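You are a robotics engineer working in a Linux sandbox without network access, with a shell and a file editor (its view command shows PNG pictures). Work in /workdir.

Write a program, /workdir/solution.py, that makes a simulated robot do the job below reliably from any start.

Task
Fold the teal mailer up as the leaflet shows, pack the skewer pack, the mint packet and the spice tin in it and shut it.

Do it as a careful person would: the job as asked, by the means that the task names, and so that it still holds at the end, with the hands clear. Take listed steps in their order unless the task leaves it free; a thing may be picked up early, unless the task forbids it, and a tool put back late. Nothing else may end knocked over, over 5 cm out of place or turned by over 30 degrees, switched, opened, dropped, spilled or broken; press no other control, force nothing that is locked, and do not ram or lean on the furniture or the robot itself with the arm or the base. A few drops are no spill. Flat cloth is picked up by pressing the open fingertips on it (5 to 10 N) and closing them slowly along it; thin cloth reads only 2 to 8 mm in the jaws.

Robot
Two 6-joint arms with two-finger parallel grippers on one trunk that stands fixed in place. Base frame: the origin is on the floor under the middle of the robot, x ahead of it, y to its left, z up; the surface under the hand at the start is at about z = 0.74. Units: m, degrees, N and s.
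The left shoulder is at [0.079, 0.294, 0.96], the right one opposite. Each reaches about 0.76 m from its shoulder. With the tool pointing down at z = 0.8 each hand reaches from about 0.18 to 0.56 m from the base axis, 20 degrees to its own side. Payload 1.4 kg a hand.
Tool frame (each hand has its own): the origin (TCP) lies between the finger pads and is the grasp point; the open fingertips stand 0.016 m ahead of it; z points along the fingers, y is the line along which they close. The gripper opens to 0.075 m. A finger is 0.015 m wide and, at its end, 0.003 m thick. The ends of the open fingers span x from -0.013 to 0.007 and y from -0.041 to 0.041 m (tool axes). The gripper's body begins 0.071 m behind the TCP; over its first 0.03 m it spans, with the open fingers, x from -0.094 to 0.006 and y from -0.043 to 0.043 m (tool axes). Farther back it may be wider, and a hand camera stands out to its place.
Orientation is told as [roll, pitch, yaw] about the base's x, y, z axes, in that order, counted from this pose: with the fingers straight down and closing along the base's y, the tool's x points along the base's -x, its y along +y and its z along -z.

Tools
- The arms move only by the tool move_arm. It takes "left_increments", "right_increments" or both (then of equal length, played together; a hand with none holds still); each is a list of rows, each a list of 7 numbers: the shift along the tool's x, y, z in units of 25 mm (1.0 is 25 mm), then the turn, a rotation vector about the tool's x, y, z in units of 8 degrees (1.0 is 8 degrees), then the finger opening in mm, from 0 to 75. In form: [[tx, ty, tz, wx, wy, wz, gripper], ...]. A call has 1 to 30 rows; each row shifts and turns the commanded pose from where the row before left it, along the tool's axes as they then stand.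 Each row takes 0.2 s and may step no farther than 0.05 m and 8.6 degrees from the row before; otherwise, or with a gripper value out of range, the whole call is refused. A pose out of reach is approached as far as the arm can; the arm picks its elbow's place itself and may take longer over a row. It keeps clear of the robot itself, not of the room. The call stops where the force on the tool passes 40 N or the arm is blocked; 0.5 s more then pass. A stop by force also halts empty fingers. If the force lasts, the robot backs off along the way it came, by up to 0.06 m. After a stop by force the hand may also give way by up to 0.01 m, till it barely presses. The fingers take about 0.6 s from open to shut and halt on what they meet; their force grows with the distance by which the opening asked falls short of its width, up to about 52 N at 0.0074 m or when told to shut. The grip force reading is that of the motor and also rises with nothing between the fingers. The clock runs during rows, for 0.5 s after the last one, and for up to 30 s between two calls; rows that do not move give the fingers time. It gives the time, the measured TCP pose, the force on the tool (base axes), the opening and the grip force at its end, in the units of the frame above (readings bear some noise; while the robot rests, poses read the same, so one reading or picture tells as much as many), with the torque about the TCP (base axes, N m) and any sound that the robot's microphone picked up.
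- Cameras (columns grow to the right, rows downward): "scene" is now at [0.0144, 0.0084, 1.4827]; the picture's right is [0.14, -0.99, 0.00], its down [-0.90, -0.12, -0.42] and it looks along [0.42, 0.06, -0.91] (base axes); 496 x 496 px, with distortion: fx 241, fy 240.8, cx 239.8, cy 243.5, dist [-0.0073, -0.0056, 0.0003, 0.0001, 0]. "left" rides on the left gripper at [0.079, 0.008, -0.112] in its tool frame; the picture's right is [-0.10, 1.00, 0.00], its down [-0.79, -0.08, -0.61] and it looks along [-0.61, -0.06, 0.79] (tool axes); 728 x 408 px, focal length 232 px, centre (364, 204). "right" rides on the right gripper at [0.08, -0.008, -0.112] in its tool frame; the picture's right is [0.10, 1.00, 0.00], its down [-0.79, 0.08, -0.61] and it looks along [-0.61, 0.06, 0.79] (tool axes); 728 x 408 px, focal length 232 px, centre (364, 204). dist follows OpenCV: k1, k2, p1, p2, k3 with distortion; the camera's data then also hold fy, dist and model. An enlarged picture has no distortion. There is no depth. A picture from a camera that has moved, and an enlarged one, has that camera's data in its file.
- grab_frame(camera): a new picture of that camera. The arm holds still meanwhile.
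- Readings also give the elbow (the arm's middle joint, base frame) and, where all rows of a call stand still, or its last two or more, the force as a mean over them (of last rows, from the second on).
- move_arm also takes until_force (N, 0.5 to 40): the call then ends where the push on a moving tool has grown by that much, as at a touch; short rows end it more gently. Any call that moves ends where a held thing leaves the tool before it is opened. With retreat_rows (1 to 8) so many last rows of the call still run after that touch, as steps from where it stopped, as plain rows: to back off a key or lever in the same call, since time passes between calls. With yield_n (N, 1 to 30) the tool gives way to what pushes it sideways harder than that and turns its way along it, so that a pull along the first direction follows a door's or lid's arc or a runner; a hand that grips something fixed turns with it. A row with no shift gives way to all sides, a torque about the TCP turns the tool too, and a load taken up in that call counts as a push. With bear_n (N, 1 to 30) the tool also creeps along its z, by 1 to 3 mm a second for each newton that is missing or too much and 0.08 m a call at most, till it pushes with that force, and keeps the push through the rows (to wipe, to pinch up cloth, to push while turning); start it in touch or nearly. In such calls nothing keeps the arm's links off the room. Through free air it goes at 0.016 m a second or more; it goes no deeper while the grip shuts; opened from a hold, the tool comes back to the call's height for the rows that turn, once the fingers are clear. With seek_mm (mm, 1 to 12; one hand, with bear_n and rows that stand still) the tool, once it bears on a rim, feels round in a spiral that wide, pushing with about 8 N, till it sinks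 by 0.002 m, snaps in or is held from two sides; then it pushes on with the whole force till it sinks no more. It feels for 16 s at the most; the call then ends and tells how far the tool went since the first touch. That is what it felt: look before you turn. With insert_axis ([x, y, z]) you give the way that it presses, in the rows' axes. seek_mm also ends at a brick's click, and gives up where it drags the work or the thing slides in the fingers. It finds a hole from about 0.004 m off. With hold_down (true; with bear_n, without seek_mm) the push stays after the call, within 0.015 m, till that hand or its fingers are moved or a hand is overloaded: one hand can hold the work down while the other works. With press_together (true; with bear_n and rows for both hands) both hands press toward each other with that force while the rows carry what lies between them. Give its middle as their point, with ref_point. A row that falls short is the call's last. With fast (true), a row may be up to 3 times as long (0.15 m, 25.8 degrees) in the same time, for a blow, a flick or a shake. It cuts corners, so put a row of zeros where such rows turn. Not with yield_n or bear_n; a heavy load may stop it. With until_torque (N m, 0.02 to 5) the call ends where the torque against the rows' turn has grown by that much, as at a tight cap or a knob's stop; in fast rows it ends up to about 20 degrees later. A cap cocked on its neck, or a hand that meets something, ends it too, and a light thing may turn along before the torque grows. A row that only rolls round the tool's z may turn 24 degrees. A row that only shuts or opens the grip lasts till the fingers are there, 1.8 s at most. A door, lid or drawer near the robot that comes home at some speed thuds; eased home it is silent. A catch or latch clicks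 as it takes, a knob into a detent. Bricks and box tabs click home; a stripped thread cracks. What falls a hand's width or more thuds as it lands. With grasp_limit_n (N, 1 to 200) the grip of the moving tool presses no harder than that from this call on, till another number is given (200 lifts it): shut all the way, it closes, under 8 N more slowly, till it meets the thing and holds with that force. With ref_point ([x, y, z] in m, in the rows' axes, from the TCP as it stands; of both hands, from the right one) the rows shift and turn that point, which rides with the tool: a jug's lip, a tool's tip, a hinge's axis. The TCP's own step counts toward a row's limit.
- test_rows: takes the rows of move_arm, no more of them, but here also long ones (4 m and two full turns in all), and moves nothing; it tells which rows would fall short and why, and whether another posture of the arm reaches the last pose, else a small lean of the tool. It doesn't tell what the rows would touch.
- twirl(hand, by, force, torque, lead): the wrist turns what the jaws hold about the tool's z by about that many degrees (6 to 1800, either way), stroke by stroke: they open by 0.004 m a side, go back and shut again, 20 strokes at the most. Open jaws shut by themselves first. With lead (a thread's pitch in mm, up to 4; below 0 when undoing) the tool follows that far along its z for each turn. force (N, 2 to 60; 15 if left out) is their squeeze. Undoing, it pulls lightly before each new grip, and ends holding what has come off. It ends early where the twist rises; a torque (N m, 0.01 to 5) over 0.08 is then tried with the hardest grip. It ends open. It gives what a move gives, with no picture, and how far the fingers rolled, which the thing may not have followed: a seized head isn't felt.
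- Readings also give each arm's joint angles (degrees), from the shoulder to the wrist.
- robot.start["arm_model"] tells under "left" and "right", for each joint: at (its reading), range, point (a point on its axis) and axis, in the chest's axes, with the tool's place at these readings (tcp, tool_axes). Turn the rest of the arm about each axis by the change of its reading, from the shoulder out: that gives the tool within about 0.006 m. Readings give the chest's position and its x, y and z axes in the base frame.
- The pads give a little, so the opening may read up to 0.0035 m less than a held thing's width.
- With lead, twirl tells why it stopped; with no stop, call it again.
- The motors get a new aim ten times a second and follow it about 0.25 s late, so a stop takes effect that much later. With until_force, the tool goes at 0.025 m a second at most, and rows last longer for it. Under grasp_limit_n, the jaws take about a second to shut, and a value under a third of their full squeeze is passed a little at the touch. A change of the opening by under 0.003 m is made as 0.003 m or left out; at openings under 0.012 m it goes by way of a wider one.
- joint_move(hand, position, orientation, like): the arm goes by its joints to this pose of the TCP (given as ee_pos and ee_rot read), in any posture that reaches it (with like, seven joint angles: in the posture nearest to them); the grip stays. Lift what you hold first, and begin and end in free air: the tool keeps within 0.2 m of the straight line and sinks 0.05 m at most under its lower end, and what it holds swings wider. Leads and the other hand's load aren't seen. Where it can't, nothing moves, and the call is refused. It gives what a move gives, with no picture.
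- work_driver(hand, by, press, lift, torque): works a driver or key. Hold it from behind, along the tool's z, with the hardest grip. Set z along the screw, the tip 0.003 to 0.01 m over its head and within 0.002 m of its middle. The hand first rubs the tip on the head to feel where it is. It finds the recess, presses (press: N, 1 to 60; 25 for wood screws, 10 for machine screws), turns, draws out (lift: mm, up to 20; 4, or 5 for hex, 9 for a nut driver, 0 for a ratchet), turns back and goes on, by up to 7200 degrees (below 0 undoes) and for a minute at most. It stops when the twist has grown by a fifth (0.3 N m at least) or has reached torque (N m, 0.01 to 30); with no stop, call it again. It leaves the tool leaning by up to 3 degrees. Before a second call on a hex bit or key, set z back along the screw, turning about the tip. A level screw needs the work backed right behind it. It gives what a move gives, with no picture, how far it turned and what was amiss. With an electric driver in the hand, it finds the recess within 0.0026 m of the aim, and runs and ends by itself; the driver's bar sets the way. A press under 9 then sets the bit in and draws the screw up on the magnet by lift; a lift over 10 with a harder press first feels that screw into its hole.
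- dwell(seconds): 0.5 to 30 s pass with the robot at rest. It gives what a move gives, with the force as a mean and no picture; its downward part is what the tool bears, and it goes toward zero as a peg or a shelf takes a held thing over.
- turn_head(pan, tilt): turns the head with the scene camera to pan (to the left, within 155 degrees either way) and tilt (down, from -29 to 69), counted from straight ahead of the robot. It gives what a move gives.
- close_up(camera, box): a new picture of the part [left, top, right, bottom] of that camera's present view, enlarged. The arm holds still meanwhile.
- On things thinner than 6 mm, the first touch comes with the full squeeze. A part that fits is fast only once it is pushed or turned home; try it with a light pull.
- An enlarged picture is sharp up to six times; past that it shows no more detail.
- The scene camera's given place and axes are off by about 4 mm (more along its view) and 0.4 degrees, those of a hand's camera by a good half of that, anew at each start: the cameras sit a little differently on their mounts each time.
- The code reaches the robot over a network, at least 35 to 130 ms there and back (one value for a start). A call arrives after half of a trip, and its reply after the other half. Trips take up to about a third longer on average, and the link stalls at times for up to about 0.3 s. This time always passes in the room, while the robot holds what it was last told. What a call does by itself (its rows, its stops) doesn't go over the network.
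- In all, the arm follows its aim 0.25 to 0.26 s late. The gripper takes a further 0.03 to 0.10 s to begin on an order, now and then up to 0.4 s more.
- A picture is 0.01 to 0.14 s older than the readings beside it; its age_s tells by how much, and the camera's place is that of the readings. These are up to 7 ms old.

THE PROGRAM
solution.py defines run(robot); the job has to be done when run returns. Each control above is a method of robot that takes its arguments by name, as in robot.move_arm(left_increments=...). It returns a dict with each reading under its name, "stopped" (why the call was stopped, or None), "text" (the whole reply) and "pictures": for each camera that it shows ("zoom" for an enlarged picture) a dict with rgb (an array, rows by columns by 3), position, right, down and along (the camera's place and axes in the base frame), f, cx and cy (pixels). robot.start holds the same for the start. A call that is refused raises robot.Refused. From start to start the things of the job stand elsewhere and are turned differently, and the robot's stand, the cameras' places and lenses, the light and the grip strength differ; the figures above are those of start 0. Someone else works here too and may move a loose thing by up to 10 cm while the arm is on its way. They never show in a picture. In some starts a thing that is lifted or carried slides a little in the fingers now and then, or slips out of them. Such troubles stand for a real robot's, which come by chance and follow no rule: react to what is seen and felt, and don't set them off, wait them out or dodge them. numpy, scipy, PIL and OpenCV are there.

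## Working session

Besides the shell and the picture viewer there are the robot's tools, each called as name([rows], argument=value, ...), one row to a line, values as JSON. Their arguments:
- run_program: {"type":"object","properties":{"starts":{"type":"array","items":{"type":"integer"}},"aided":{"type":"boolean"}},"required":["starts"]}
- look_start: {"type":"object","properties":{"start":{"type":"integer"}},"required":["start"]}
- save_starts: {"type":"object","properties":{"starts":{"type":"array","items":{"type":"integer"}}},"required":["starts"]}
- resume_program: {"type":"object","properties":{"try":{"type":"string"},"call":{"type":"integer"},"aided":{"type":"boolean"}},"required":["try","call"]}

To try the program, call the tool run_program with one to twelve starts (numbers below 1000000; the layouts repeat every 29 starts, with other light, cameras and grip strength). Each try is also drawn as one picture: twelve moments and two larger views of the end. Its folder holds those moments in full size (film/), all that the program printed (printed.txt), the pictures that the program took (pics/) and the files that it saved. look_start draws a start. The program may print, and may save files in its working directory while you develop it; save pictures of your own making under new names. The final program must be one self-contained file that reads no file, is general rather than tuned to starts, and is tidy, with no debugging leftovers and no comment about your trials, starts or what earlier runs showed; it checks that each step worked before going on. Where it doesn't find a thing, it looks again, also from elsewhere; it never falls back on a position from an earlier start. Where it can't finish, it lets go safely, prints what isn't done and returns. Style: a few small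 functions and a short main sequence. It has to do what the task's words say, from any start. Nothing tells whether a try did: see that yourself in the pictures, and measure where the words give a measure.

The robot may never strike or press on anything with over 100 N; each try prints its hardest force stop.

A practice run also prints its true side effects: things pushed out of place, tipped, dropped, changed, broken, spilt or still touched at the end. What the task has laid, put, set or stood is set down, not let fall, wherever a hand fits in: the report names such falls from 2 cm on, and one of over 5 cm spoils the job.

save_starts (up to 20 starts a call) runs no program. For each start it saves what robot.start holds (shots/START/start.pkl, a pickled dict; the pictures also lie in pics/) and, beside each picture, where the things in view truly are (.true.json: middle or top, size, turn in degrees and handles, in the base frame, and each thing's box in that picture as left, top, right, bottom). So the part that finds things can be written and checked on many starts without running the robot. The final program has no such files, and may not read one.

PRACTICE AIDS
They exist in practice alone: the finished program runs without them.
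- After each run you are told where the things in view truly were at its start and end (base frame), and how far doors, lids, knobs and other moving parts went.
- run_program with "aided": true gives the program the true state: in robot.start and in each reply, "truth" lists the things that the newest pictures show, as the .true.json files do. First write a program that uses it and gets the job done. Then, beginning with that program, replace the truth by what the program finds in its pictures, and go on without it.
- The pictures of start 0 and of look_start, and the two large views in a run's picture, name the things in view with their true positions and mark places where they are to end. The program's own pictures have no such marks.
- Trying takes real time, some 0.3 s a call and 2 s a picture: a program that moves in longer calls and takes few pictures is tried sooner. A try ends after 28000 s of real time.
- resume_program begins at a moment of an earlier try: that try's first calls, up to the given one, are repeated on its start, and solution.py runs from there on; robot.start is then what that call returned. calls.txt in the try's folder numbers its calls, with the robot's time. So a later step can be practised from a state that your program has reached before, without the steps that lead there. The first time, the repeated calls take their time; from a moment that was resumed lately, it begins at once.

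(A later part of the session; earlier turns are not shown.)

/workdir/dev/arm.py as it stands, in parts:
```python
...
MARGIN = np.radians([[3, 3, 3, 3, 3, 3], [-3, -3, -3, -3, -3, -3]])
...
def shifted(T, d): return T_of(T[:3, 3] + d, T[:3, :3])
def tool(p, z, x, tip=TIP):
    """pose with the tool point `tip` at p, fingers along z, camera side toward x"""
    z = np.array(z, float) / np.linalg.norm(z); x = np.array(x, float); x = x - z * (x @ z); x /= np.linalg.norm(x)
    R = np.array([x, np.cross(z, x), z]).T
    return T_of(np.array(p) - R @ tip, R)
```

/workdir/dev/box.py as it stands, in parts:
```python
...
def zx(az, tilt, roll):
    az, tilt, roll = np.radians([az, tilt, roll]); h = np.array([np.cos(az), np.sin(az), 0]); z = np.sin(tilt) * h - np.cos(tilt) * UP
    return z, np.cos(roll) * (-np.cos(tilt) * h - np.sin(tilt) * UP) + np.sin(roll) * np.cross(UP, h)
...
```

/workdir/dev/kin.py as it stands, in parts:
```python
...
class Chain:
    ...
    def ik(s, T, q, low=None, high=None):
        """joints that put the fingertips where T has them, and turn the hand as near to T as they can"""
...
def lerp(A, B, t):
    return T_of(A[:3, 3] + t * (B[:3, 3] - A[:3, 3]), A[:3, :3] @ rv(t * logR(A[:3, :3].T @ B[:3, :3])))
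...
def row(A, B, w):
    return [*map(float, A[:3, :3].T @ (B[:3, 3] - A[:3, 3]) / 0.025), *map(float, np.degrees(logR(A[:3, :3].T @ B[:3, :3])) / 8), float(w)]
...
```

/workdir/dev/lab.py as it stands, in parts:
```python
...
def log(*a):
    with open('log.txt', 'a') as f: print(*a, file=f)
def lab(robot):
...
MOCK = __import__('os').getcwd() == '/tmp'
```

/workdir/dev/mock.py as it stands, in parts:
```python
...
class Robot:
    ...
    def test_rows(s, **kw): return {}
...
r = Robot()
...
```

```bash
cd /workdir; cat dev/box.py dev/lab.py dev/fold.py dev/m1.py
```

```text
def mirrored(half): return half + [(u, -v) for u, v in half[::-1]]
# name: parent, hinge point, direction from the hinge to the free end, outline (mm, flat blank)
PANELS = {
    'base': (None, None, None, mirrored([(-61.5, 103), (61.5, 103)])),
    'front': ('base', (-61.5, 0), (-1, 0), mirrored([(-120.5, 0.1), (-123.7, 7.8), (-131.5, 11), (-131.5, 100), (-61.5, 100)])),
    'back': ('base', (61.5, 0), (1, 0), mirrored([(61.5, 100), (131.5, 100)])),
    'lid': ('back', (131.5, 0), (1, 0), mirrored([(131.5, 91.5), (252, 91.5)])),
    'tuck': ('lid', (252, 0), (1, 0), mirrored([(252, 87.5), (300, 87.5), (310, 83), (316, 76), (318, 67)]))}
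for _s in (1, -1):
    for _name, _parent, _v, _shape in (
            ('front ear', 'front', 100, [(-64, 100), (-129.5, 100), (-128, 132), (-113, 157), (-64, 157)]),
            ('back ear', 'back', 100, [(64, 100), (129.5, 100), (128, 132), (113, 157), (64, 157)]),
            ('wing', 'lid', 91.5, [(135, 91.5), (138, 103), (142, 112), (149, 122), (160, 135), (175, 146.5), (187, 153.5), (224, 153.5), (247, 91.5)]),
            ('outer', 'base', 103, [(-63, 103), (-63, 174), (63, 174), (63, 103)]),
            ('top', ('outer', _s), 174, [(-59, 174), (-59, 181), (59, 181), (59, 174)]),
            ('inner', ('top', _s), 181, [(-58.5, 181), (-56, 249), (56, 249), (58.5, 181)])):
        PANELS[_name, _s] = (_parent, (0, _s * _v), (0, _s), [(u, _s * v) for u, v in _shape])
class Mailer:
    def __init__(s, place):
        s.place = place; s.angle = {n: 0.0 for n in PANELS}
    def frame(s, name, bent={}):
        parent, hinge, out, _ = PANELS[name]
        if parent is None: return s.place
        R = rv(np.radians(bent.get(name, s.angle[name])) * np.array([out[1], -out[0], 0])); h = np.array([*hinge, 1.5]) / 1000
        return s.frame(parent, bent) @ T_of(h - R @ h, R)
    def point(s, p, name='base', bent={}):
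        F = s.frame(name, bent); return F[:3, :3] @ np.array(p) / 1000 + F[:3, 3]
    def way(s, d, name='base', bent={}): return s.frame(name, bent)[:3, :3] @ np.array(d, float)
    def local(s, X): return (np.asarray(X) - s.place[:3, 3]) @ s.place[:3, :3] * 1000
    def tool(s, p, z, x, tip=TIP, name='base', bent={}): return tool(s.point(p, name, bent), s.way(z, name, bent), s.way(x, name, bent), tip)
    def hand(s, p, lean, tip=TIP): return s.tool(p, *zx(*lean), tip)
UP = np.array([0, 0, 1.0])
def zx(az, tilt, roll):
    az, tilt, roll = np.radians([az, tilt, roll]); h = np.array([np.cos(az), np.sin(az), 0]); z = np.sin(tilt) * h - np.cos(tilt) * UP
    return z, np.cos(roll) * (-np.cos(tilt) * h - np.sin(tilt) * UP) + np.sin(roll) * np.cross(UP, h)
def pinch_pose(box, name, bent, p, heading, side):
    """pose with the fingertips on both faces of a panel at p; heading: the fingers' way in the flat blank"""
    z = np.array([np.cos(np.radians(heading)), np.sin(np.radians(heading)), 0])
    return box.tool((*p, 1.5), z, side * np.cross(UP, z), TIP, name, bent)
CK = ''
np.set_printoptions(precision=1, suppress=True, linewidth=200)
OFF0 = {'left': [0.82, -3.55, 5.26, -5.98, 0.34, -0.52], 'right': [0.6, -1.65, 2.81, -2.22, 1.68, 2.3]}
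NAMES = {'front wall': 'front', 'back wall': 'back', 'lid': 'lid', 'tuck flap': 'tuck'}
for _w, _s in (('left', 1), ('right', -1)):
    for _a, _b in (('front ear',) * 2, ('back ear',) * 2, ('outer wall', 'outer'), ('wall top', 'top'), ('inner wall', 'inner'), ('lid wing', 'wing')): NAMES[f'{_w} {_a}'] = (_b, _s)
def short(n): return n if isinstance(n, str) else 'rl'[n[1] > 0] + ''.join(w[0] for w in n[0].split()).upper()
def truth(r): return {t['name'].replace('teal mailer ', ''): t for t in r.get('truth', [])}
def true_box(g, box=None):
    T = truth(g.last); box = box or Mailer(np.eye(4))
    if 'teal mailer' in T:
        t = T['teal mailer']; box.place = T_of([*t['centre'][:2], 0.74], rv([0, 0, np.radians(t['yaw'] + 90)]))
    for k, n in NAMES.items():
        if k in T: box.angle[n] = T[k]['now']
    return box
SEEN = {}
def say(g, tag, arm=None, box=None, tip=TIP):
    T = truth(g.last); m = T.get('teal mailer'); now = {short(n): round(T[k]['now']) for k, n in NAMES.items() if k in T}
    if m: now.update(x=round(m['centre'][0] * 1000), y=round(m['centre'][1] * 1000), yaw=round(m['yaw'] + 90), tilt=m['tilt'])
    s = ' '.join(f'{k}={v}' for k, v in now.items() if abs(SEEN.get(k, 0) - v) > (k in 'xy' or abs(v) < 4))
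    SEEN.update({k: v for k, v in now.items() if abs(SEEN.get(k, 0) - v) > (k in 'xy' or abs(v) < 4)})
    x = ''; ints = lambda v: ','.join(str(round(a)) for a in v)
    if arm is not None:
        at = lambda P: box.local(P[:3, 3] + P[:3, :3] @ tip)
        x = f"p{ints(at(arm.pose()))} e{ints(at(arm.pose()) - at(arm.goal()))} F{ints(arm.force)}" + (f' w{arm.opening*1000:.1f}' if abs(arm.opening * 1000 - arm.width) > 0.4 else '')
    snd = [v for k, v in g.last.items() if 'sound' in k or 'heard' in k]
    log(f"{g.last.get('time_s'):.0f} {tag} {s} | {x} {snd or ''}")
def zoom(g, X=(0.44, 0.01, 0.78), half=75):
    u, v = project(g.robot.start['pictures']['scene'] if 'scene' in g.robot.start.get('pictures', {}) else SCENE0, X)
    return g.robot.close_up(camera='scene', box=[int(u-half), int(v-half), int(u+half), int(v+half)])
SCENE0 = dict(position=[0.0144, 0.0084, 1.4827], right=[0.14, -0.99, 0.0], down=[-0.9, -0.12, -0.42], along=[0.42, 0.06, -0.91], f=241, cx=240, cy=243)
def log(*a):
    with open('log.txt', 'a') as f: print(*a, file=f)
def lab(robot):
    ck = pickle.loads(__import__('base64').b64decode(CK)) if CK else None
    g = Rig(robot, ck['start'] if ck else robot.start); g.take(robot.start)
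    for a in g.arms: a.off = np.radians(OFF0[a.side])
    g.box = true_box(g)
    if ck:
        for a, d in zip(g.arms, ck['arms']): a.__dict__.update(d)
        g.box.__dict__.update(ck['box']); g.more = ck['more']
    return g, g.left, g.right, g.box
MOUNT = {h: T_of([x, y, -0.112], Rot.from_matrix(np.array([[-0.1 * s, 1, 0], [-0.79, -0.08 * s, -0.61], [-0.61, -0.06 * s, 0.79]]).T).as_matrix()) for h, x, y, s in (('left', .079, .008, 1), ('right', .08, -.008, -1))}
def peek(g, arm, X, half=34):
    u, v = project(dict(f=232, cx=364, cy=204), X, arm.pose() @ MOUNT[arm.side])
    u = np.clip(u, half, 728 - half); v = np.clip(v, half, 408 - half)
    return g.robot.close_up(camera=arm.side, box=[int(u-half), int(v-half), int(u+half), int(v+half)])
def at(arm, tip=TIP): return arm.pose()[:3, 3] + arm.pose()[:3, :3] @ tip
TRACE = {}
def trace(q, bent): TRACE[q.tobytes()] = bent
def save(g, name):
    pickle.dump(dict(t=g.last['time_s'], start={k: v for k, v in g.start.items() if k != 'pictures'}, arms=[{k: v for k, v in a.__dict__.items() if k not in ('chain', 'reply')} for a in g.arms], box=g.box.__dict__, more=getattr(g, 'more', None)), open(f'ck_{name}.pkl', 'wb'))
def check(ok, what):
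    if not ok and not MOCK: log('FAILED', what); raise SystemError(what)
MOCK = __import__('os').getcwd() == '/tmp'
UP = np.array([0, 0, 1.0])
CREASE = 1.1
def rest(angle): return max(0, 0.63 * (angle - 12))
def hold(g, arm, box, p, lean, force=16, over=100):
    """press the blank to the table at p with the shut fingertips"""
    g.go(arm, box.hand((*p, over), lean), width=0, step=0.04, turn=8)
    g.reach(arm, box.hand((*p, 20), lean), step=0.02); g.go(arm, box.hand((*p, 5), lean), step=0.004)
    g.go(arm, arm.goal(), push=-force * UP); say(g, 'hold', arm, box)
def brace(arm, push): return [(arm.aim, arm.width, np.array(push, float))]
def lift_off(g, arm, by=0.1):
    g.play({arm: brace(arm, [0, 0, 0])}); g.go(arm, shifted(arm.goal(), by * UP), step=0.04)
def pry(g, arm, holder, box, edge, inward, arm_mm, x, force, lift, top, name=None, width=40):
    """raise a flat panel by its edge, with the friction of one finger pad"""
    inward = np.array([*inward, 0.])
    z = 0.12 * inward - UP; R = box.tool((0, 0, 0), z, x)[:3, :3]; way = box.way(inward)
    pad = np.array([0, -np.sign(R[:, 1] @ way) * width / 2000, TIP[2]])
    pose = lambda s, h: box.tool(np.array([*edge, h]) + s * inward, z, x, pad)
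    g.go(arm, pose(-12, 100), pose(-12, 25), width=width, step=0.04, turn=8)
    g.reach(arm, pose(-8, 14)); g.go(arm, pose(-8, 2), step=0.004); g.go(arm, arm.goal(), push=-3 * UP); say(g, 'down', arm, box, pad)
    h = box.local(at(arm, pad))[2]; down = holder.push
    g.go(arm, pose(0, h), push=2 * way - 2 * UP, step=0.003)
    g.play({arm: brace(arm, force * way - 2 * UP), holder: brace(holder, down - 0.4 * force * way)})
    track = []; q = arm.aim; a = 0
    while a < top:
        a += np.degrees(min(2.5 + a / 5, 7) / arm_mm); r = np.radians(a); k = np.radians(max(0, a - 20))
        q = arm.joints(pose(arm_mm * (1 - np.cos(r)), h + arm_mm * np.sin(r)), q); trace(q, {name: a} if name else {})
        track.append((q, width, force * min(1, 1.3 - a / 100) * (np.cos(k) * way - np.sin(k) * UP) + UP * min(a / 2, lift)))
    say(g, 'in', arm, box, pad)
    g.play({arm: track}); say(g, f'pry {h:.1f}', arm, box, pad)
    g.take(g.robot.dwell(seconds=2))
    g.play({arm: brace(arm, [0, 0, 0]), holder: brace(holder, down)})
    g.go(arm, shifted(arm.goal(), 0.012 * (UP - way)), pose(-15, arm_mm * np.sin(r) + 15), step=0.03)
def against(box, name, bent, p, lean, gap=0):
    """pose with the shut fingertips at the point p of a panel's outer face"""
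    R = box.hand((0, 0, 0), lean)[:3, :3]; n = box.way(UP, name, bent)
    return tool(box.point((*p, -gap - 6 * abs(n @ R[:, 0]) - 3 * abs(n @ R[:, 1])), name, bent), R[:, 2], R[:, 0])
def follow(g, arm, keys, pose, step, width, chunk=4, gain=0.6, wait=0, tip=TIP):
    """move through the key rows, read between them by pose(row) -> (pose, push, bent), leaning harder where the hand lags"""
    track = []; q = arm.aim; keys = np.array(keys, float)
    if not gain: arm.extra = 0 * arm.extra
    for a, b in zip(keys, keys[1:]):
        n = int((np.abs(b - a) / step).max()) + 1
        for i in range(1, n + 1):
            T, push, bent = pose(*(a + (b - a) * i / n)); q = arm.joints(T, q); trace(q, bent); track.append((q, width, push))
    track += [track[-1]] * int(wait * chunk / (0.6 + 0.2 * chunk))
    for i in range(0, len(track), chunk):
        g.play({arm: track[i:i + chunk]}); say(g, 'go', arm, g.box, tip)
        arm.extra = np.clip(arm.extra + gain * (arm.aim - arm.q), -0.1, 0.1)
    g.box.angle.update(bent)
def pad_of(box, lean, way, width=40):
    """the tip of the finger that lies on the side away from `way`"""
    R = box.hand((0, 0, 0), lean)[:3, :3]
    return np.array([0, -np.sign(R[:, 1] @ box.way(way)) * width / 2000, TIP[2]])
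def tent(g, box):
    L, R = g.left, g.right; V = -55; lean = (0, 8, -90); pad = pad_of(box, lean, (1, 0, 0), 30)
    g.go(R, box.hand((-140, -100, 120), lean), step=0.04, turn=8, width=30)
    hold(g, L, box, (115, -14), (-86, 43, -13), 19); true_box(g, box)
    g.reach(R, box.hand((-143, V, 40), lean, pad), box.hand((-140, V, 14), lean, pad)); g.go(R, box.hand((-140, V, 2), lean, pad), step=0.004); g.go(R, R.goal(), push=-3 * UP); say(g, 'down', R, box, pad)
    h = box.local(at(R, pad))[2]; down = L.push
    def edge(a, tilt, deep, inward, up):
        r = np.radians(a); k = np.radians(max(0, a - 15))
        return box.hand((61.5 - 193 * np.cos(r), V, h + 193 * np.sin(r)), (0, tilt, -90), pad - [0, 0, deep / 1000]), box.way([inward * np.cos(k), inward / 8, up - inward * np.sin(k)]), {}
    g.go(R, edge(0, 8, 0, 0, 0)[0], push=box.way([2, 0, -2]), step=0.003)
    g.play({R: brace(R, edge(0, 8, 0, 9, -2)[1]), L: brace(L, down - box.way([4, 0, 0]))}); say(g, 'in', R, box, pad)
    follow(g, R, [(0, 8, 0, 9, -1), (1.5, 8, 0, 9, 1.5), (4, 10, 0, 9, 1.5), (15, 22, 2, 8, 1.5), (30, 30, 16, 4, 1.5), (48, 30, 22, 1, 1.5)], edge, [0.8, 2, 2, 9, 1.2], 30, chunk=15, gain=0, tip=pad)
    def grip(base, wall, up=0):
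        """the front wall in the jaws, the base raised about the back crease"""
        a, b = np.radians([base, base + wall])
        return box.hand((61.5 - 123 * np.cos(a) - 48 * np.cos(b), V, 1.5 + 123 * np.sin(a) + 48 * np.sin(b)), (0, 90 - base - wall, -90)), up * UP, {}
    g.play({L: brace(L, down)})
    g.play({R: g.track(R, [grip(45, 9)[0]], width=8, step=0.004) }); g.play({R: [(R.aim, 0, R.push)] * 5}, grasp_limit_n=30); say(g, 'pinch', R, box)
    check(R.opening > 0.001, 'no pinch'); g.take(g.robot.dwell(seconds=4)); zoom(g); save(g, 'tent')
    g.play({L: brace(L, [0, 0, 0])}); g.go(L, shifted(L.goal(), [0.01, 0.03, 0.06]), shifted(L.goal(), [0.02, 0.15, 0.12]), step=0.04); say(g, 'holder off', R, box)
    follow(g, R, [(45, 9, 0), (15, 45, -1), (0, 66, -2)], grip, 4, 0, chunk=6, gain=0.4)
    g.go(R, grip(0, 55)[0]); g.go(R, R.goal(), width=50); g.go(R, shifted(R.goal(), [-0.025, -0.02, 0.06])); box.angle.update(back=15, front=30); true_box(g, box); say(g, 'V'); zoom(g); save(g, 'V')
def front_wall2(g, box):
    L, R = g.left, g.right
    def at_wall(a, r, az, tilt, roll, force=4):
        return against(box, 'front', {'front': a}, (-61.5 - r, -65), (az, tilt, roll)), force * box.way(UP, 'front', {'front': a}), {'front': a}
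    lean = (42, 23, -100)
    g.go(L, box.hand((-20, 220, 170), (-62, 40, 0)), step=0.04, turn=8)
    g.go(R, box.hand((-130, -75, 130), lean), width=0, step=0.04, turn=8)
    hold(g, L, box, (36, 47), (-62, 34, 2), 16, over=140); true_box(g, box)
    g.reach(R, box.hand((-145, -65, 50), lean), box.hand((-140, -65, 16), lean), step=0.015); say(g, 'under', R, box)
    keys = [(12, 72, *lean), (30, 60, *lean), (60, 56, *lean), (100, 56, *lean), (158, 56, 40, 30, -78)]
    follow(g, R, keys, at_wall, 5, 0, wait=9); zoom(g)
    follow(g, R, [(*keys[-1], 0), (120, 56, *lean, 0), (70, 56, *lean, 0)], at_wall, 10, 0, chunk=30, gain=0)
    g.go(R, shifted(R.goal(), [-0.01, 0, 0.08]), step=0.03); say(g, 'free'); zoom(g); true_box(g, box); save(g, 'front')
def back_wall2(g, box):
    L, R = g.left, g.right; W = ('wing', 1)
    def slot(back, lid, wing, heading, ahead=0, up=0):
        bent = {'back': back, 'lid': lid, W: wing}
        return pinch_pose(box, W, bent, (192, 120), heading, -1), box.way([ahead, 0, up]), bent
    g.go(L, box.hand((180, 200, 130), (-62, 60, -80)), step=0.04, turn=8, width=40)
    hold(g, R, box, (-37, -18), (62, 42, -48), over=150); true_box(g, box); a = box.angle['back']
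    T = slot(a, 0, 30, -72)[0]; z, x = T[:3, 2], T[:3, 0]; low = np.array([0, -0.02 * np.sign(T[2, 1]), TIP[2]]); h = max(9, 130 * np.sin(np.radians(a)) - 16); u = 61.5 + 130 * np.cos(np.radians(a))
    g.reach(L, box.tool((u - 10, 172, h + 20), z, x, low), box.tool((u - 9, 165, h), z, x, low), step=0.012); say(g, 'before', L, box, low)
    g.go(L, box.tool((u + 2, 122, h), z, x, low), step=0.008); say(g, 'under', L, box, low)
    g.go(L, slot(a + 2, 2, 30, -73)[0], width=14, step=0.005); g.play({L: [(L.aim, 0, L.push)] * 5}, grasp_limit_n=30); say(g, 'slot', L, box); save(g, 'slot'); check(L.opening > 0.001, 'no wing')
    end = (157, -62, 18, -106, -3, -5)
    up = [(a + 2, 2, 30, -73, 0, 2), (35, 3, 27, -82, -1, 2), (60, 3, 26, -92, -1.5, 2), (90, 2, 18, -104, -2, 0), (110, -14, 18, -106, -7, -4), (135, -40, 18, -106, -5, -5), end]
    follow(g, L, up, slot, 4, 0, wait=9); zoom(g)
    follow(g, L, [end, (120, -45, 18, -100, -1, -1), (86, -27, 20, -92, 0, 0)], slot, 6, 0, chunk=30, gain=0)
    g.go(L, L.goal(), width=40); T = L.goal(); g.go(L, shifted(T, -0.06 * T[:3, 2]), step=0.02); say(g, 'free'); zoom(g)
    lift_off(g, R, 0.1); true_box(g, box); save(g, 'back')
def run(robot):
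    g, L, R, box = lab(robot)
    tent(g, box); back_wall2(g, box); front_wall2(g, box)
```

```bash
cd /workdir; cat dev/mock.py dev/geo.py dev/plan.py b.sh v.sh dev/vis.py
```

```text
"""dry run of solution.py on an ideal robot: python3 dev/mock.py [start]"""
import sys, json, pickle, runpy, numpy as np, os
os.chdir('/tmp')
ns = runpy.run_path('/workdir/solution.py'); globals().update({k: v for k, v in ns.items() if not k.startswith('__')})
n = int(sys.argv[1]) if len(sys.argv) > 1 else 0
exec(open('/workdir/dev/geo.py').read())
_play = Rig.play; worst = {}
def _check(g, state, bent={}):
    P = {a: arm_pts(a.chain, q + a.off, w, a.sign) for a, (q, w, f) in state.items()}
    C = {a: arm_pts(a.chain, q + a.chain.fk(q, True)[1][:3].T @ f / STIFF, w, a.sign) for a, (q, w, f) in state.items()}
    f = sys._getframe(2)
    while f.f_code.co_name in ('go', 'reach', 'play', 'both', '<listcomp>', '<lambda>', 'settle', 'follow'): f = f.f_back
    key = f'{f.f_code.co_name}:{f.f_lineno}<{f.f_back.f_code.co_name}:{f.f_back.f_lineno}'
    def note(kind, d, lim, what):
        if d < lim and d < worst.get((key, kind), (9,))[0]: worst[key, kind] = (d, what + ' ' + str([round(v) for v in bent.values()] or ''))
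    d, a, b = gap(*P.values()); note('arms', d, 0.02, f'{a}-{b}')
    d, a, b = gap(*C.values()); note('ARMS CMD', d, 0.025, f'{a}-{b}')
    for a, parts in C.items():
        X = np.vstack([v for k, v in parts.items() if k != 'l1']); note('TRUNK CMD', np.maximum(X[:, 0] - 0.15, X[:, 2] - 0.92).min(), 0.015, a.side)
    for a, parts in P.items():
        for k, X in parts.items():
            if k == 'finger': X = X.reshape(2, len(FINGER), 3)[:, FINGER[:, 2] < -25].reshape(-1, 3)
            if k != 'l1': note('table', X[:, 2].min() - 0.74, 0.008, a.side + ' ' + k)
            box = getattr(g, 'box', None)
            if box is not None and k in ('body', 'cam', 'l3', 'l2', 'finger'):
                for nme, (_, _, _, poly) in PANELS.items():
                    F = box.frame(nme, bent); Y = (X - F[:3, 3]) @ F[:3, :3] * 1000; Y = Y[abs(Y[:, 2] - 1.5) < 7]
                    for y in Y:
                        if cv2.pointPolygonTest(np.array(poly, 'f4'), (float(y[0]), float(y[1])), False) > 0: note('hit ' + short(nme), abs(y[2] - 1.5) / 1000, 0.005, a.side + ' ' + k)
def play(g, tracks, **kw):
    n = max(map(len, tracks.values()))
    for i in sorted({*range(0, n, 2), n - 1}):
        st = {a: tracks[a][min(i, len(tracks[a]) - 1)] if a in tracks else (a.aim, a.width, a.push) for a in g.arms}
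        bent = {}
        for q, _, _ in st.values(): bent.update(TRACE.get(q.tobytes(), {}))
        _check(g, st, bent)
    return _play(g, tracks, **kw)
Rig.play = play
_joints = Arm.joints
def joints(a, T, q=None):
    q = _joints(a, T, q); f = sys._getframe(1)
    while f.f_code.co_name in ('go', 'reach', 'track', 'both', '<listcomp>', '<lambda>'): f = f.f_back
    key = (f'{f.f_code.co_name}:{f.f_lineno}<{f.f_back.f_code.co_name}:{f.f_back.f_lineno}', 'leaned')
    if a.turned > 3 and a.turned / 1000 > worst.get(key, (0,))[0]: worst[key] = (a.turned / 1000, a.side + str(np.degrees(q).round()))
    return q
Arm.joints = joints
Rig.touch = lambda g, arm, tip=TIP, **k: g.go(arm, shifted(arm.goal(), [0, 0, 0.742 - (arm.goal()[:3, :3] @ tip + arm.goal()[:3, 3])[2]]))
class Robot:
    Refused = RuntimeError
    def __init__(s):
        s.start = pickle.load(open(f'/workdir/shots/{n}/start.pkl', 'rb')); T = {}
        for c in ('scene', 'left', 'right'):
            for t in json.load(open(f'/workdir/shots/{n}/pics/000_{c}.true.json'))['things']: T[t['name']] = t
        s.start['truth'] = [t for t in T.values() if 'mailer ' not in t['name']]; s.r = dict(s.start); s.t = 0
        s.ch = {h: Chain(s.start, h) for h in ('left', 'right')}
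        s.q = {h: np.radians(s.start[h + '_joint angles'])[JOINTS] for h in s.ch}
        s.cmd = {h: read_pose(s.start, h) for h in s.ch}; s.qc = dict(s.q)
        if CK:
            ck = pickle.loads(__import__('base64').b64decode(CK)); s.start['truth'] = s.r['truth'] = []
            for d in ck['arms']: h = d['side']; s.q[h] = d['aim']; s.qc[h] = d['sent']; s.cmd[h] = d['cmd']; s.ch[h] = Chain(ck['start'], h)
    def move_arm(s, **kw):
        for h in s.ch:
            for r in kw.get(h + '_increments', []):
                assert np.linalg.norm(r[:3]) <= 2 and np.linalg.norm(r[3:6]) <= 8.6 / 8 and 0 <= r[6] <= 75
                s.cmd[h] = s.cmd[h] @ T_of(np.array(r[:3]) * .025, rv(np.radians(np.array(r[3:6]) * 8)))
                s.qc[h], e, _ = s.ch[h].ik(s.cmd[h], s.qc[h])
                if e > 2e-3: print('MOCK short', h, s.cmd[h][:3, 3], e)
                s.q[h] = np.clip(s.q[h], s.qc[h] - BAND[0], s.qc[h] - BAND[1]); s.r[h + '_width'] = r[6] / 1000
            F = s.ch[h].fk(s.q[h]); s.r[h + '_ee_pos'] = list(F[:3, 3]); s.r[h + '_ee_rot'] = list(to_rpy(F[:3, :3]))
            s.r[h + '_joint angles'] = list(np.insert(np.degrees(s.q[h]), 2, 0))
        s.t += 0.6 + 0.2 * max(len(kw.get(h + '_increments', [])) for h in s.ch); s.r['time_s'] = round(s.t, 1)
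        return dict(s.r)
    def joint_move(s, hand, position, orientation, like):
        s.cmd[hand] = T_of(position, rpy(orientation)); s.qc[hand], e, _ = s.ch[hand].ik(s.cmd[hand], np.radians(like)[JOINTS]); assert e < 1e-3
        return s.move_arm(**{hand + '_increments': [[0] * 6 + [s.r[hand + '_width'] * 1000]]})
    def dwell(s, seconds): s.t += seconds; return dict(s.r)
    def test_rows(s, **kw): return {}
    def turn_head(s, **kw): return dict(s.r)
    def grab_frame(s, camera): return {'pictures': {camera: s.start['pictures'][camera]}}
    def close_up(s, camera, box): return {'pictures': {'zoom': s.start['pictures'][camera]}}
if os.path.exists('log.txt'): os.remove('log.txt')
r = Robot()
try: run(r)
finally:
    for (k, kind), (d, what) in worst.items(): print(k, kind, round(d * 1000), what)
print('mock ok', round(r.t), 's')
"""offline surface points of arm and hand"""
from scipy.spatial import cKDTree
def _boxpts(lo, hi, n=12):
    g = [np.linspace(a, b, max(2, int(abs(b - a) / n) + 2)) for a, b in zip(lo, hi)]
    P = np.stack(np.meshgrid(*g, indexing='ij'), -1).reshape(-1, 3)
    return P[((P == lo) | (P == hi)).any(1)]
def _cyl(a, b, r, n=12):
    a, b = np.array(a, float), np.array(b, float); d = (b - a) / np.linalg.norm(b - a); e = np.cross(d, [.3, .5, .8]); e /= np.linalg.norm(e); f = np.cross(d, e)
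    t = np.linspace(0, 1, int(np.linalg.norm(b - a) / n) + 2); w = np.linspace(0, 2 * np.pi, max(5, int(6.3 * r / n)), endpoint=False)
    ring = np.outer(np.cos(w), e) + np.outer(np.sin(w), f)
    return np.vstack([a + (b - a) * k + r * ring for k in t] + [a + r / 2 * ring, b + r / 2 * ring])
_Z = np.arange(16, -56, -3.); _X = np.interp(-_Z, [-16, 0, 20, 32, 44], [-6, -22, -43, -58, -94]); _Y = np.interp(-_Z, [-16, 0, 20, 42, 55], [3, 7, 14, 25, 27])
FINGER = np.array([(x, y, z) for z, x0, y0 in zip(_Z, _X, _Y) for x in np.linspace(x0, 6, max(3, int((6 - x0) / 7))) for y in (0, y0)])
BODY = np.vstack([_boxpts([-94, -45, -85], [6, 45, -56]), _cyl([-44, 0, -85], [-44, 0, -196], 29), _boxpts([-92, -15, -105], [-72, 15, -85])])
def hand_pts(w, sign=1):
    cam = np.vstack([_cyl([-15, 0, -125], [80, 8 * sign, -125], 6), _boxpts([78, 8 * sign - 13, -133], [104, 8 * sign + 13, -106])])
    return {'finger': np.vstack([FINGER + [0, w / 2, 0], FINGER * [1, -1, 1] - [0, w / 2, 0]]) / 1000, 'body': BODY / 1000, 'cam': cam / 1000}
LINKS = {1: _cyl([80, 0, 960], [80, 0, 1224], 42, 20), 2: np.vstack([_cyl([80, 0, 1224], [20, 0, 1280], 38, 20), _cyl([20, 0, 1280], [20, 0, 1469], 32, 15), _cyl([20, -35, 1469], [20, 35, 1469], 32)]),
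         3: np.vstack([_cyl([20, 0, 1469], [-45, 0, 1500], 25), _cyl([-19, 0, 1543], [-80, 0, 1543], 30)])}
def arm_pts(ch, q, w, sign):
    out = {}; T = ch.fk(q)
    for k, P in hand_pts(w, sign).items(): out[k] = P @ T[:3, :3].T + T[:3, 3]
    for j, P in LINKS.items():
        D = ch.fk(np.r_[q[:j + 1], np.zeros(5 - j)]) @ np.linalg.inv(ch.fk(np.zeros(6)))
        out[f'l{j}'] = (P / 1000 + [0, 0.3 * sign, 0]) @ D[:3, :3].T + D[:3, 3]
    return out
def gap(A, B):
    ka = np.concatenate([[k] * len(v) for k, v in A.items()]); kb = np.concatenate([[k] * len(v) for k, v in B.items()])
    d, i = cKDTree(np.vstack(list(A.values()))).query(np.vstack(list(B.values())), distance_upper_bound=0.15); j = d.argmin()
    return (d[j], ka[i[j]], kb[j]) if np.isfinite(d[j]) else (0.15, '', '')
"""offline pose design: exec after solution.py"""
import sys, pickle, runpy, os, numpy as np
os.chdir('/tmp')
globals().update({k: v for k, v in runpy.run_path('/workdir/solution.py').items() if not k.startswith('__')})
exec(open('/workdir/dev/geo.py').read())
START = pickle.load(open('/workdir/shots/0/start.pkl', 'rb'))
L, R = Arm(START, 'left'), Arm(START, 'right')
for a in (L, R): a.off = np.radians([0, -2.5, 4, -4, 0, 0])
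box = Mailer(T_of([0.42, 0, 0.74], np.eye(3)))
HULL = {}
for n, (_, _, _, poly) in PANELS.items():
    P = cv2.convexHull(np.array(poly, 'f4'))[:, 0].astype(float); E = np.roll(P, -1, 0) - P; N = np.c_[E[:, 1], -E[:, 0]] / np.linalg.norm(E, axis=1)[:, None]
    if ((P.mean(0) - P[0]) @ N[0]) > 0: N = -N
    HULL[n] = (N, (N * P).sum(1))
def clear(arm, T, w=0, bent={}, skip=(), q0=None, tipfree=28):
    """joints, points, and least clearance (mm) with its reason"""
    try: q = arm.joints(T, q0)
    except Unreachable: return None, None, (-100, 'reach')
    P = arm_pts(arm.chain, q + arm.off, w, arm.sign); out = [(30 - 4 * arm.turned, 'leaned'), (np.degrees(q[2] + arm.off[2]) - 28, 'stretched')]
    parts = dict(P); parts['finger'] = P['finger'].reshape(2, len(FINGER), 3)[:, FINGER[:, 2] < 16 - tipfree].reshape(-1, 3); parts.pop('l1')
    X = np.vstack(list(parts.values())); K = np.concatenate([[k] * len(v) for k, v in parts.items()]); bonus = np.where(K == 'finger', 8, 0)
    d = (X[:, 2] - 0.743) * 1000 + bonus; out.append((d.min(), 'table ' + K[d.argmin()]))
    d = np.maximum(X[:, 0] - 0.15, X[:, 2] - 0.92) * 1000; out.append((d.min(), 'trunk ' + K[d.argmin()]))
    for n, (N, c) in HULL.items():
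        if n in skip: continue
        F = box.frame(n, bent)
        if F[2, 2] > 0.9999 and F[2, 3] < 0.7405: continue
        Y = (X - F[:3, 3]) @ F[:3, :3] * 1000
        d = np.hypot(np.maximum((Y[:, :2] @ N.T - c).max(1), 0), Y[:, 2] - 1.5) - 5 + bonus; out.append((d.min(), short(n) + ' ' + K[d.argmin()]))
    return q, P, min(out)
def pair(a, b):
    if a[1] is None or b[1] is None: return (-100, 'reach')
    d, i, j = gap(a[1], b[1]); return (d * 1000 - 10, f'arms {i}-{j}')
def cmd(arm, c, w, push):
    if c[0] is None: return c
    return c[0], arm_pts(arm.chain, c[0] + arm.chain.fk(c[0], True)[1][:3].T @ np.array(push, float) / STIFF, w, arm.sign), c[2]
def trunk(c):
    if c[1] is None: return (-100, 'reach')
    X = np.vstack([v for k, v in c[1].items() if k != 'l1']); return (np.maximum(X[:, 0] - 0.15, X[:, 2] - 0.92).min() * 1000 - 8, 'cmd trunk')
def search(f, p, sd, n=500, lo=-np.inf, hi=np.inf, cap=22, seed=0):
    """f(p) -> list of (clearance, reason)"""
    rng = np.random.default_rng(seed); p0 = np.array(p, float); sd = np.array(sd, float)
    def score(p):
        o = f(p); v = np.minimum([x[0] for x in o], cap); return v.min() + 0.2 * v.mean() - 0.15 * (((p - p0) / np.maximum(sd, 1e-9)) ** 2).sum(), o
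    best = p0; sb, ob = score(best)
    for i in range(n):
        c = np.clip(best + sd * rng.normal(size=len(sd)) * (rng.random(len(sd)) < 0.5) * rng.choice([1, .4, .15]), lo, hi); s, o = score(c)
        if s > sb: best, sb, ob = c, s, o
    print(np.round(best).tolist(), [(round(a), b) for a, b in sorted(ob)[:5]])
    return best
def draw(states, bent={}, out='/tmp/m.png'):
    img = np.full((500, 1500, 3), 255, 'u1')
    views = [lambda X: np.c_[250 - X[:, 1] * 650, 540 - X[:, 0] * 650], lambda X: np.c_[480 + X[:, 0] * 650, 480 - (X[:, 2] - .74) * 650], lambda X: np.c_[1250 - X[:, 1] * 650, 480 - (X[:, 2] - .74) * 650]]
    for v in views:
        for s, col in zip(states, ((200, 0, 0), (0, 0, 200))):
            for x, y in v(np.vstack(list(s[1].values()))).astype(int): cv2.circle(img, (x, y), 1, col)
        for n, (_, _, _, poly) in PANELS.items(): cv2.polylines(img, [v(np.array([box.point((*p, 1.5), n, bent) for p in poly])).astype('i4')], True, (0, 140, 0), 2)
    cv2.imwrite(out, img)
def duo(l, r, fl=(0, 0, 0), fr=(0, 0, 0), wl=0, wr=0, tag=''):
    """clearances of a pair of states and of their commanded poses"""
    cl, cr = cmd(L, l, wl, fl), cmd(R, r, wr, fr)
    return [(d, f'{tag} {n}') for d, n in (l[2], r[2], pair(l, r), (pair(cl, cr)[0] - 12, 'cmd ' + pair(cl, cr)[1]), trunk(cl), trunk(cr))]
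def plus(c, by): return c[0], c[1], (c[2][0] + by, c[2][1])
#!/bin/bash
# [CK=runs/X/ck_name.pkl] b.sh dev/mX.py : build solution.py and dry-run it
cd /workdir; cat dev/kin.py dev/arm.py dev/vis.py dev/box.py dev/lab.py dev/fold.py "$@" > solution.py
if [ -n "$CK" ]; then echo "CK = '$(base64 -w0 $CK)'" >> solution.py
python3 - <<P
import pickle,os
t=pickle.load(open('$CK','rb'))['t']; d=os.path.dirname('$CK')
L=[l.split() for l in open(d+'/calls.txt')]; print('RESUME',os.path.basename(d),[l[0] for l in L if l[0].isdigit() and abs(float(l[1])-t)<0.06])
P
fi
python3 -m py_compile solution.py && python3 dev/mock.py 2>&1 | tail -${T:-25} | cut -c1-220
#!/bin/bash
cd /workdir; d=$(ls -d runs/* | tail -1); echo $d; cat $d/log.txt; python3 mont.py ${1:-3} ${2:-600} $(ls $d/pics/*.png | grep -v '/000_')
import cv2
def half_outline():
    arc = [(-131.5 + 11*np.cos(a), 11*np.sin(a)) for a in np.linspace(0, np.pi/2, 5)]
    return arc + [(-131.5,100),(-129.5,101),(-128,132),(-113,157),(-64,157),(-63,174),(-59,174.5),(-58.5,181),(-56,249),
      (56,249),(58.5,181),(59,174.5),(63,174),(64,157),(113,157),(128,132),(130,100),(135,93),(138,103),(142,112),(149,122),(160,135),(175,146.5),(187,153.5),(224,153.5),(247,93),(252,92),(253,87.5),(300,87.5),(310,83),(316,76),(318,67),(318,0)]
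def outline(step=4.0):
    h = half_outline(); P = np.array(h + [(u,-v) for u,v in h[-2:0:-1]])
    pts=[]; nrm=[]
    for a,b in zip(P, np.roll(P,-1,0)):
        L=np.linalg.norm(b-a); n=int(L/step)
        for i in range(n):
            pts.append(a+(b-a)*(i+.5)/n); nrm.append([-(b-a)[1]/L,(b-a)[0]/L])
    return P/1000, np.array(pts)/1000, np.array(nrm)
def cam_T(p): return T_of(p['position'], Rot.from_matrix(np.array([p['right'],p['down'],p['along']]).T).as_matrix())
def project(p, X, T=None):
    T = cam_T(p) if T is None else T
    d = (np.asarray(X) - T[:3,3]) @ T[:3,:3]
    z = np.maximum(d[...,2], 1e-3); x = d[...,0]/z; y = d[...,1]/z
    if 'dist' in p:
        k1,k2,p1,p2,k3 = p['dist']; r2 = np.minimum(x*x+y*y,3); k = 1+k1*r2+k2*r2**2+k3*r2**3
        x, y = x*k+2*p1*x*y+p2*(r2+2*x*x), y*k+p1*(r2+2*y*y)+2*p2*x*y
    return np.stack([p['cx']+p['f']*x, p['cy']+p.get('fy',p['f'])*y], -1)
def tealness(rgb):
    c = cv2.GaussianBlur(rgb.astype('f4'),(0,0),0.7)
    return (c[...,1]+c[...,2]-2*c[...,0])/(c.sum(-1)+30)
```

```bash
cd /workdir; cat runs/037_start0/log.txt; tail -5 runs/037_start0/printed.txt; tail -8 runs/037_start0/calls.txt | cut -c1-400; python3 -c "
import pickle
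s=pickle.load(open('shots/0/start.pkl','rb'))
print(s['arm_model'])
print(s['text'])
"
```

```text
14 hold x=424 y=16 | p116,-11,9 e1,3,4 F-9,5,25 
19 down  | p-139,-55,3 e1,0,1 F0,1,7 
21 in  | p-131,-54,3 e0,1,0 F-15,-9,4 w31.0 
STOP  ['row 1 (row 1: the arm would meet the other arm; short by 0.006 m and 1.0 degrees)']
22 go  | p-131,-54,4 e0,0,0 F-12,-4,-3 w31.0 
STOP  ['row 1 (row 1: the arm would meet the other arm; short by 0.027 m and 7.0 degrees)']
23 go  | p-131,-54,4 e0,0,0 F-11,-2,-2 w31.2 
STOP  ['row 1 (row 1: the arm would meet the other arm; short by 0.025 m and 7.0 degrees)']
24 go  | p-131,-54,4 e0,0,0 F-11,-2,-2 w31.2 
STOP  ['row 1 (row 1: the arm would meet the other arm; short by 0.031 m and 7.0 degrees)']
24 go  | p-131,-54,4 e0,0,0 F-12,-3,-2 w31.2 
STOP  ['row 1 (row 1: the arm would meet the other arm; short by 0.041 m and 6.0 degrees)']
25 go  | p-131,-54,4 e0,0,0 F-12,-4,-3 w31.2 
36 pinch x=436 y=10 yaw=2 | p-22,-43,158 e32,12,31 F5,7,-1 
FAILED no pinch
    ~~~~~^^^^^^^^^^^^^^^^^^^^^^^^^^^^^^^
  File "solution.py", line 277, in check
    if not ok and not MOCK: log('FAILED', what); raise SystemError(what)
                                                 ^^^^^^^^^^^^^^^^^^^^^^^
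SystemError: no pinch
18 22.7 s move_arm
19 23.5 s move_arm
20 24.3 s move_arm
21 25.1 s move_arm
22 25.9 s move_arm
23 32.5 s move_arm
24 33.7 s move_arm
25 35.5 s move_arm
{'left': {'at': [15.98, 13.44, 0.0, 96.43, 71.14, 90.19, 15.4], 'range': [[-148.0, 173.0], [-88.0, 118.0], [0.0, 0.0], [2.0, 175.0], [-88.0, 88.0], [2.0, 178.0], [-118.0, 118.0]], 'point': [[0.06, 0.3, -0.0409], [0.0792, 0.2945, 0.0], [0.0792, 0.2945, 0.0], [0.1382, 0.2776, 0.2568], [0.3793, 0.2085, 0.2299], [0.4161, 0.198, 0.1552], [0.3775, 0.2092, 0.1206]], 'axis': [[0.0, 0.0, -1.0], [0.2753, 0.9614, 0.0], [0.0, 0.0, 0.0], [0.2753, 0.9614, 0.0], [0.2753, 0.9614, 0.0], [0.9612, -0.2753, -0.0176], [0.0161, -0.008, 0.9998]], 'slides': [False, False, False, False, False, False, False], 'tcp': [0.3314, 0.2107, -0.0096], 'tool_axes': [[-0.9998, 0.0102, 0.0161], [0.0103, 0.9999, 0.0079], [-0.0161, 0.008, -0.9998]]}, 'right': {'at': [45.29, 18.73, 0.0, 89.35, 71.55, 90.44, 44.16], 'range': [[-148.0, 173.0], [-88.0, 118.0], [0.0, 0.0], [2.0, 175.0], [-88.0, 88.0], [2.0, 178.0], [-118.0, 118.0]], 'point': [[0.06, -0.3, -0.0409], [0.0741, -0.2858, 0.0], [0.0741, -0.2858, 0.0], [0.1337, -0.2255, 0.25], [0.3106, -0.0467, 0.231], [0.3388, -0.0183, 0.1573], [0.3113, -0.0464, 0.1217]], 'axis': [[0.0, 0.0, 1.0], [-0.7107, 0.7035, 0.0], [0.0, 0.0, 0.0], [-0.7107, 0.7035, 0.0], [-0.7107, 0.7035, 0.0], [-0.7034, -0.7107, -0.0065], [0.0101, -0.0008, -1.0]], 'slides': [False, False, False, False, False, False, False], 'tcp': [0.2687, -0.0474, -0.0097], 'tool_axes': [[-0.9998, -0.0198, -0.0101], [-0.0197, 0.9998, -0.001], [0.0101, -0.0008, -1.0]]}}
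time_s: 0.0
left_ee_pos: [0.3314, 0.211, 0.9504]
left_ee_rot: [0.5, 0.9, -0.6]
left_wrist_force: [0.6, 0.5, 0.9]
left_wrist_torque: [0.0, 0.01, 0.01]
left_width: 0.075
left_gripper_force: 0.0
left_joint angles: [16.0, 13.4, 0.0, 96.4, 71.1, 90.2, 15.4]
left_elbow: [0.138, 0.278, 1.2169]
right_ee_pos: [0.2687, -0.0475, 0.9502]
right_ee_rot: [-0.1, -0.6, 1.1]
right_wrist_force: [0.0, 0.2, 0.2]
right_wrist_torque: [0.01, 0.01, 0.0]
right_width: 0.075
right_gripper_force: 0.0
right_joint angles: [45.3, 18.7, 0.0, 89.3, 71.5, 90.4, 44.2]
right_elbow: [0.1341, -0.2262, 1.21]
chest position: [0.0002, 0.0002, 0.9601]
chest axes: [[1.0, 0.0, 0.0], [0.0, 1.0, 0.0], [0.0, 0.0, 1.0]]
head pan, tilt: [7.9, 65.2]
```

View /workdir/start0/pics/000_scene.png

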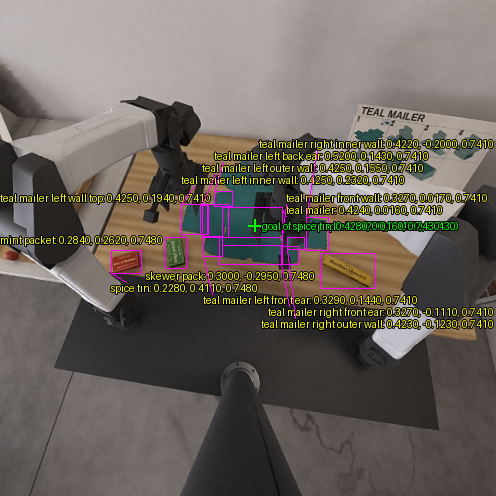

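```bash
cd /workdir; cat > dev/p1.py <<'E'
def run(robot):
    g, L, R, box = lab(robot); rng = np.random.default_rng(1); out = []
    for i in range(6 if MOCK else 260):
        for _ in range(100):
            try:
                c = np.array([rng.uniform(.33, .55), rng.uniform(-.08, .08), rng.uniform(.80, .86)]); d = np.array([rng.uniform(-1, 1), rng.uniform(0.1, 1), 0]); d /= np.linalg.norm(d)
                ends = {}; far = {}
                for a in g.arms:
                    z, x = zx(-a.sign * rng.uniform(-10, 100), rng.uniform(5, 50), rng.uniform(-100, 100))
                    ends[a] = tool(c - a.sign * 0.02 * d, z, x); far[a] = shifted(ends[a], a.sign * np.array([0.05 * d[0], 0.17, 0]))
                    for T in (far[a], ends[a]):
                        q, m, t = a.chain.ik(T, a.q, *(a.chain.range.T + MARGIN))
                        if m > 1e-3 or t > 0.5: raise Unreachable
                break
            except Unreachable: pass
        rows = {}; poses = {}
        for a in g.arms:
            P = [a.cmd, shifted(a.cmd, [0, a.sign * 0.27 - a.cmd[1, 3], 0]), far[a]] + [lerp(far[a], ends[a], k / 24) for k in range(1, 25)]
            rows[a.side + '_increments'] = [row(A, B, 20) for A, B in zip(P, P[1:])]; poses[a.side] = P[1:]
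        try: r = robot.test_rows(**rows)
        except robot.Refused as e: r = {'text': 'refused ' + str(e)}
        out.append((poses, {k: v for k, v in r.items() if k not in ('truth', 'pictures')}))
        if i < 4: log(out[-1][1])
    pickle.dump(out, open('probe.pkl', 'wb'))
E
./b.sh dev/p1.py
```

```text
mock ok 0 s
```

run_program(starts=[0], aided=true)

```text
start 0: the program ran to its end; ended at 25 s after 260 calls; force stops 0; side effects: none; picture: runs/038_start0/film.png
truly, at the start (base frame, m): teal mailer middle [0.424, 0.016, 0.741], turned -90.0 degrees; skewer pack middle [0.3, -0.295, 0.748], turned -112.0 degrees; teal mailer inside top [0.428, 0.016, 0.743], turned -90.0 degrees; mint packet middle [0.284, 0.262, 0.748], turned -157.0 degrees; spice tin middle [0.228, 0.411, 0.748], turned -64.0 degrees; teal mailer left front ear middle [0.329, 0.144, 0.741], turned to -0.0 degrees (shut 90.0, open 0.0); teal mailer front wall middle [0.327, 0.017, 0.741], turned to 0.0 degrees (shut 90.0, open 0.0); teal mailer right front ear middle [0.327, -0.111, 0.741], turned to -0.0 degrees (shut 90.0, open 0.0); teal mailer left wall top middle [0.425, 0.194, 0.741], turned to 0.0 degrees (shut 90.0, open 0.0); teal mailer left inner wall middle [0.425, 0.232, 0.741], turned to 0.0 degrees (shut 90.0, open 0.0); teal mailer left outer wall middle [0.425, 0.155, 0.741], turned to 0.0 degrees (shut 90.0, open 0.0); teal mailer right outer wall middle [0.423, -0.123, 0.741], turned to 0.0 degrees (shut 90.0, open 0.0); teal mailer right wall top middle [0.423, -0.162, 0.741], turned to 0.0 degrees (shut 90.0, open 0.0); teal mailer left back ear middle [0.52, 0.143, 0.741], turned to 0.0 degrees (shut 90.0, open 0.0); teal mailer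 right inner wall middle [0.422, -0.2, 0.741], turned to 0.0 degrees (shut 90.0, open 0.0); teal mailer right back ear middle [0.519, -0.112, 0.741], turned to 0.0 degrees (shut 90.0, open 0.0)
truly, at the end (base frame, m): teal mailer middle [0.424, 0.016, 0.741], turned -90.0 degrees; skewer pack middle [0.3, -0.295, 0.748], turned -112.0 degrees; teal mailer inside top [0.428, 0.016, 0.743], turned -90.0 degrees; mint packet middle [0.284, 0.262, 0.748], turned -157.0 degrees; spice tin middle [0.228, 0.411, 0.748], turned -64.0 degrees; teal mailer left front ear middle [0.329, 0.144, 0.741], turned to -0.0 degrees (shut 90.0, open 0.0); teal mailer front wall middle [0.327, 0.017, 0.741], turned to 0.0 degrees (shut 90.0, open 0.0); teal mailer right front ear middle [0.327, -0.111, 0.741], turned to -0.0 degrees (shut 90.0, open 0.0); teal mailer left wall top middle [0.425, 0.194, 0.741], turned to 0.0 degrees (shut 90.0, open 0.0); teal mailer left inner wall middle [0.425, 0.232, 0.741], turned to 0.0 degrees (shut 90.0, open 0.0); teal mailer left outer wall middle [0.425, 0.155, 0.741], turned to 0.0 degrees (shut 90.0, open 0.0); teal mailer right outer wall middle [0.423, -0.123, 0.741], turned to 0.0 degrees (shut 90.0, open 0.0); teal mailer right wall top middle [0.423, -0.162, 0.741], turned to 0.0 degrees (shut 90.0, open 0.0); teal mailer left back ear middle [0.52, 0.143, 0.741], turned to 0.0 degrees (shut 90.0, open 0.0); teal mailer right inner wall middle [0.422, -0.2, 0.741], turned to 0.0 degrees (shut 90.0, open 0.0); teal mailer right back ear middle [0.519, -0.112, 0.741], turned to 0.0 degrees (shut 90.0, open 0.0)
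truly, parts that move: teal mailer left front ear turns from 90 (shut) to 0 (open) degrees: -0 at the start, -0 to -0 on the way, -0 at the end; teal mailer front wall turns from 90 (shut) to 0 (open) degrees: 0 at the start, 0 to 0 on the way, 0 at the end; teal mailer right front ear turns from 90 (shut) to 0 (open) degrees: -0 at the start, -0 to -0 on the way, -0 at the end; teal mailer left wall top turns from 90 (shut) to 0 (open) degrees: 0 at the start, 0 to 0 on the way, 0 at the end; teal mailer left inner wall turns from 90 (shut) to 0 (open) degrees: 0 at the start, 0 to 0 on the way, 0 at the end; teal mailer left outer wall turns from 90 (shut) to 0 (open) degrees: 0 at the start, 0 to 0 on the way, 0 at the end; teal mailer right outer wall turns from 90 (shut) to 0 (open) degrees: 0 at the start, 0 to 0 on the way, 0 at the end; teal mailer right wall top turns from 90 (shut) to 0 (open) degrees: 0 at the start, 0 to 0 on the way, 0 at the end
```

```bash
cd /workdir; cut -c1-900 runs/038_start0/log.txt
```

```text
{'stopped': None, 'text': 'every row is in reach', 'every row is in reach': ''}
{'stopped': None, 'text': 'every row is in reach', 'every row is in reach': ''}
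{'stopped': None, 'text': 'every row is in reach', 'every row is in reach': ''}
{'stopped': None, 'text': 'every row is in reach', 'every row is in reach': ''}
```

```bash
cd /workdir; python3 - <<'E'
import pickle,collections,re
o=pickle.load(open('runs/038_start0/probe.pkl','rb'))
c=collections.Counter(re.sub(r'[\d.]+','#',r['text'])[:200] for p,r in o)
for k,v in c.most_common(12): print(v,k)
E
```

```text
181 every row is in reach
11 left hand would fall short: row #, # (row #: the arm would meet the other arm; short by # m and # degrees; no clear posture reaches the last pose from here; it does with the tool turned by [-#, #, -#]
11 left hand would fall short: row # (row #: the arm would meet the other arm; short by # m and # degrees; another posture of the arm reaches the last pose)
10 left hand would fall short: row #, #, # (row #: the arm would meet the other arm; short by # m and # degrees; no clear posture reaches the last pose from here; it does with the tool turned by [-#, #, 
8 left hand would fall short: row # (row #: the arm would meet the other arm; short by # m and # degrees; no clear posture reaches the last pose from here; it does with the tool turned by [-#, #, -#] de
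7 left hand would fall short: row #, #, # (row #: the arm would meet the other arm; short by # m and # degrees; no clear posture reaches the last pose from here; it does with the tool turned by [-#, -#,
6 left hand would fall short: row # (row #: the arm would meet the other arm; short by # m and # degrees; no clear posture reaches the last pose from here)
5 left hand would fall short: row # (row #: the arm would meet the other arm; short by # m and # degrees; no clear posture reaches the last pose from here; it does with the tool turned by [-#, -#, -#] d
5 left hand would fall short: row #, #, # (row #: the arm would meet the other arm; short by # m and # degrees; another posture of the arm reaches the last pose)
right hand would fall short: row #, # (r
3 left hand would fall short: row #, # (row #: the arm would meet the other arm; short by # m and # degrees; no clear posture reaches the last pose from here)
right hand would fall short: row #, # (row 
2 left hand would fall short: row #, #, # (row #: the arm would meet the other arm; short by # m and # degrees; no clear posture reaches the last pose from here)
right hand would fall short: row #, # (r
1 left hand would fall short: row # (row #: the arm would meet the other arm; short by # m and # degrees; no clear posture reaches the last pose from here; it does with the tool turned by [#, -#, #] deg
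```

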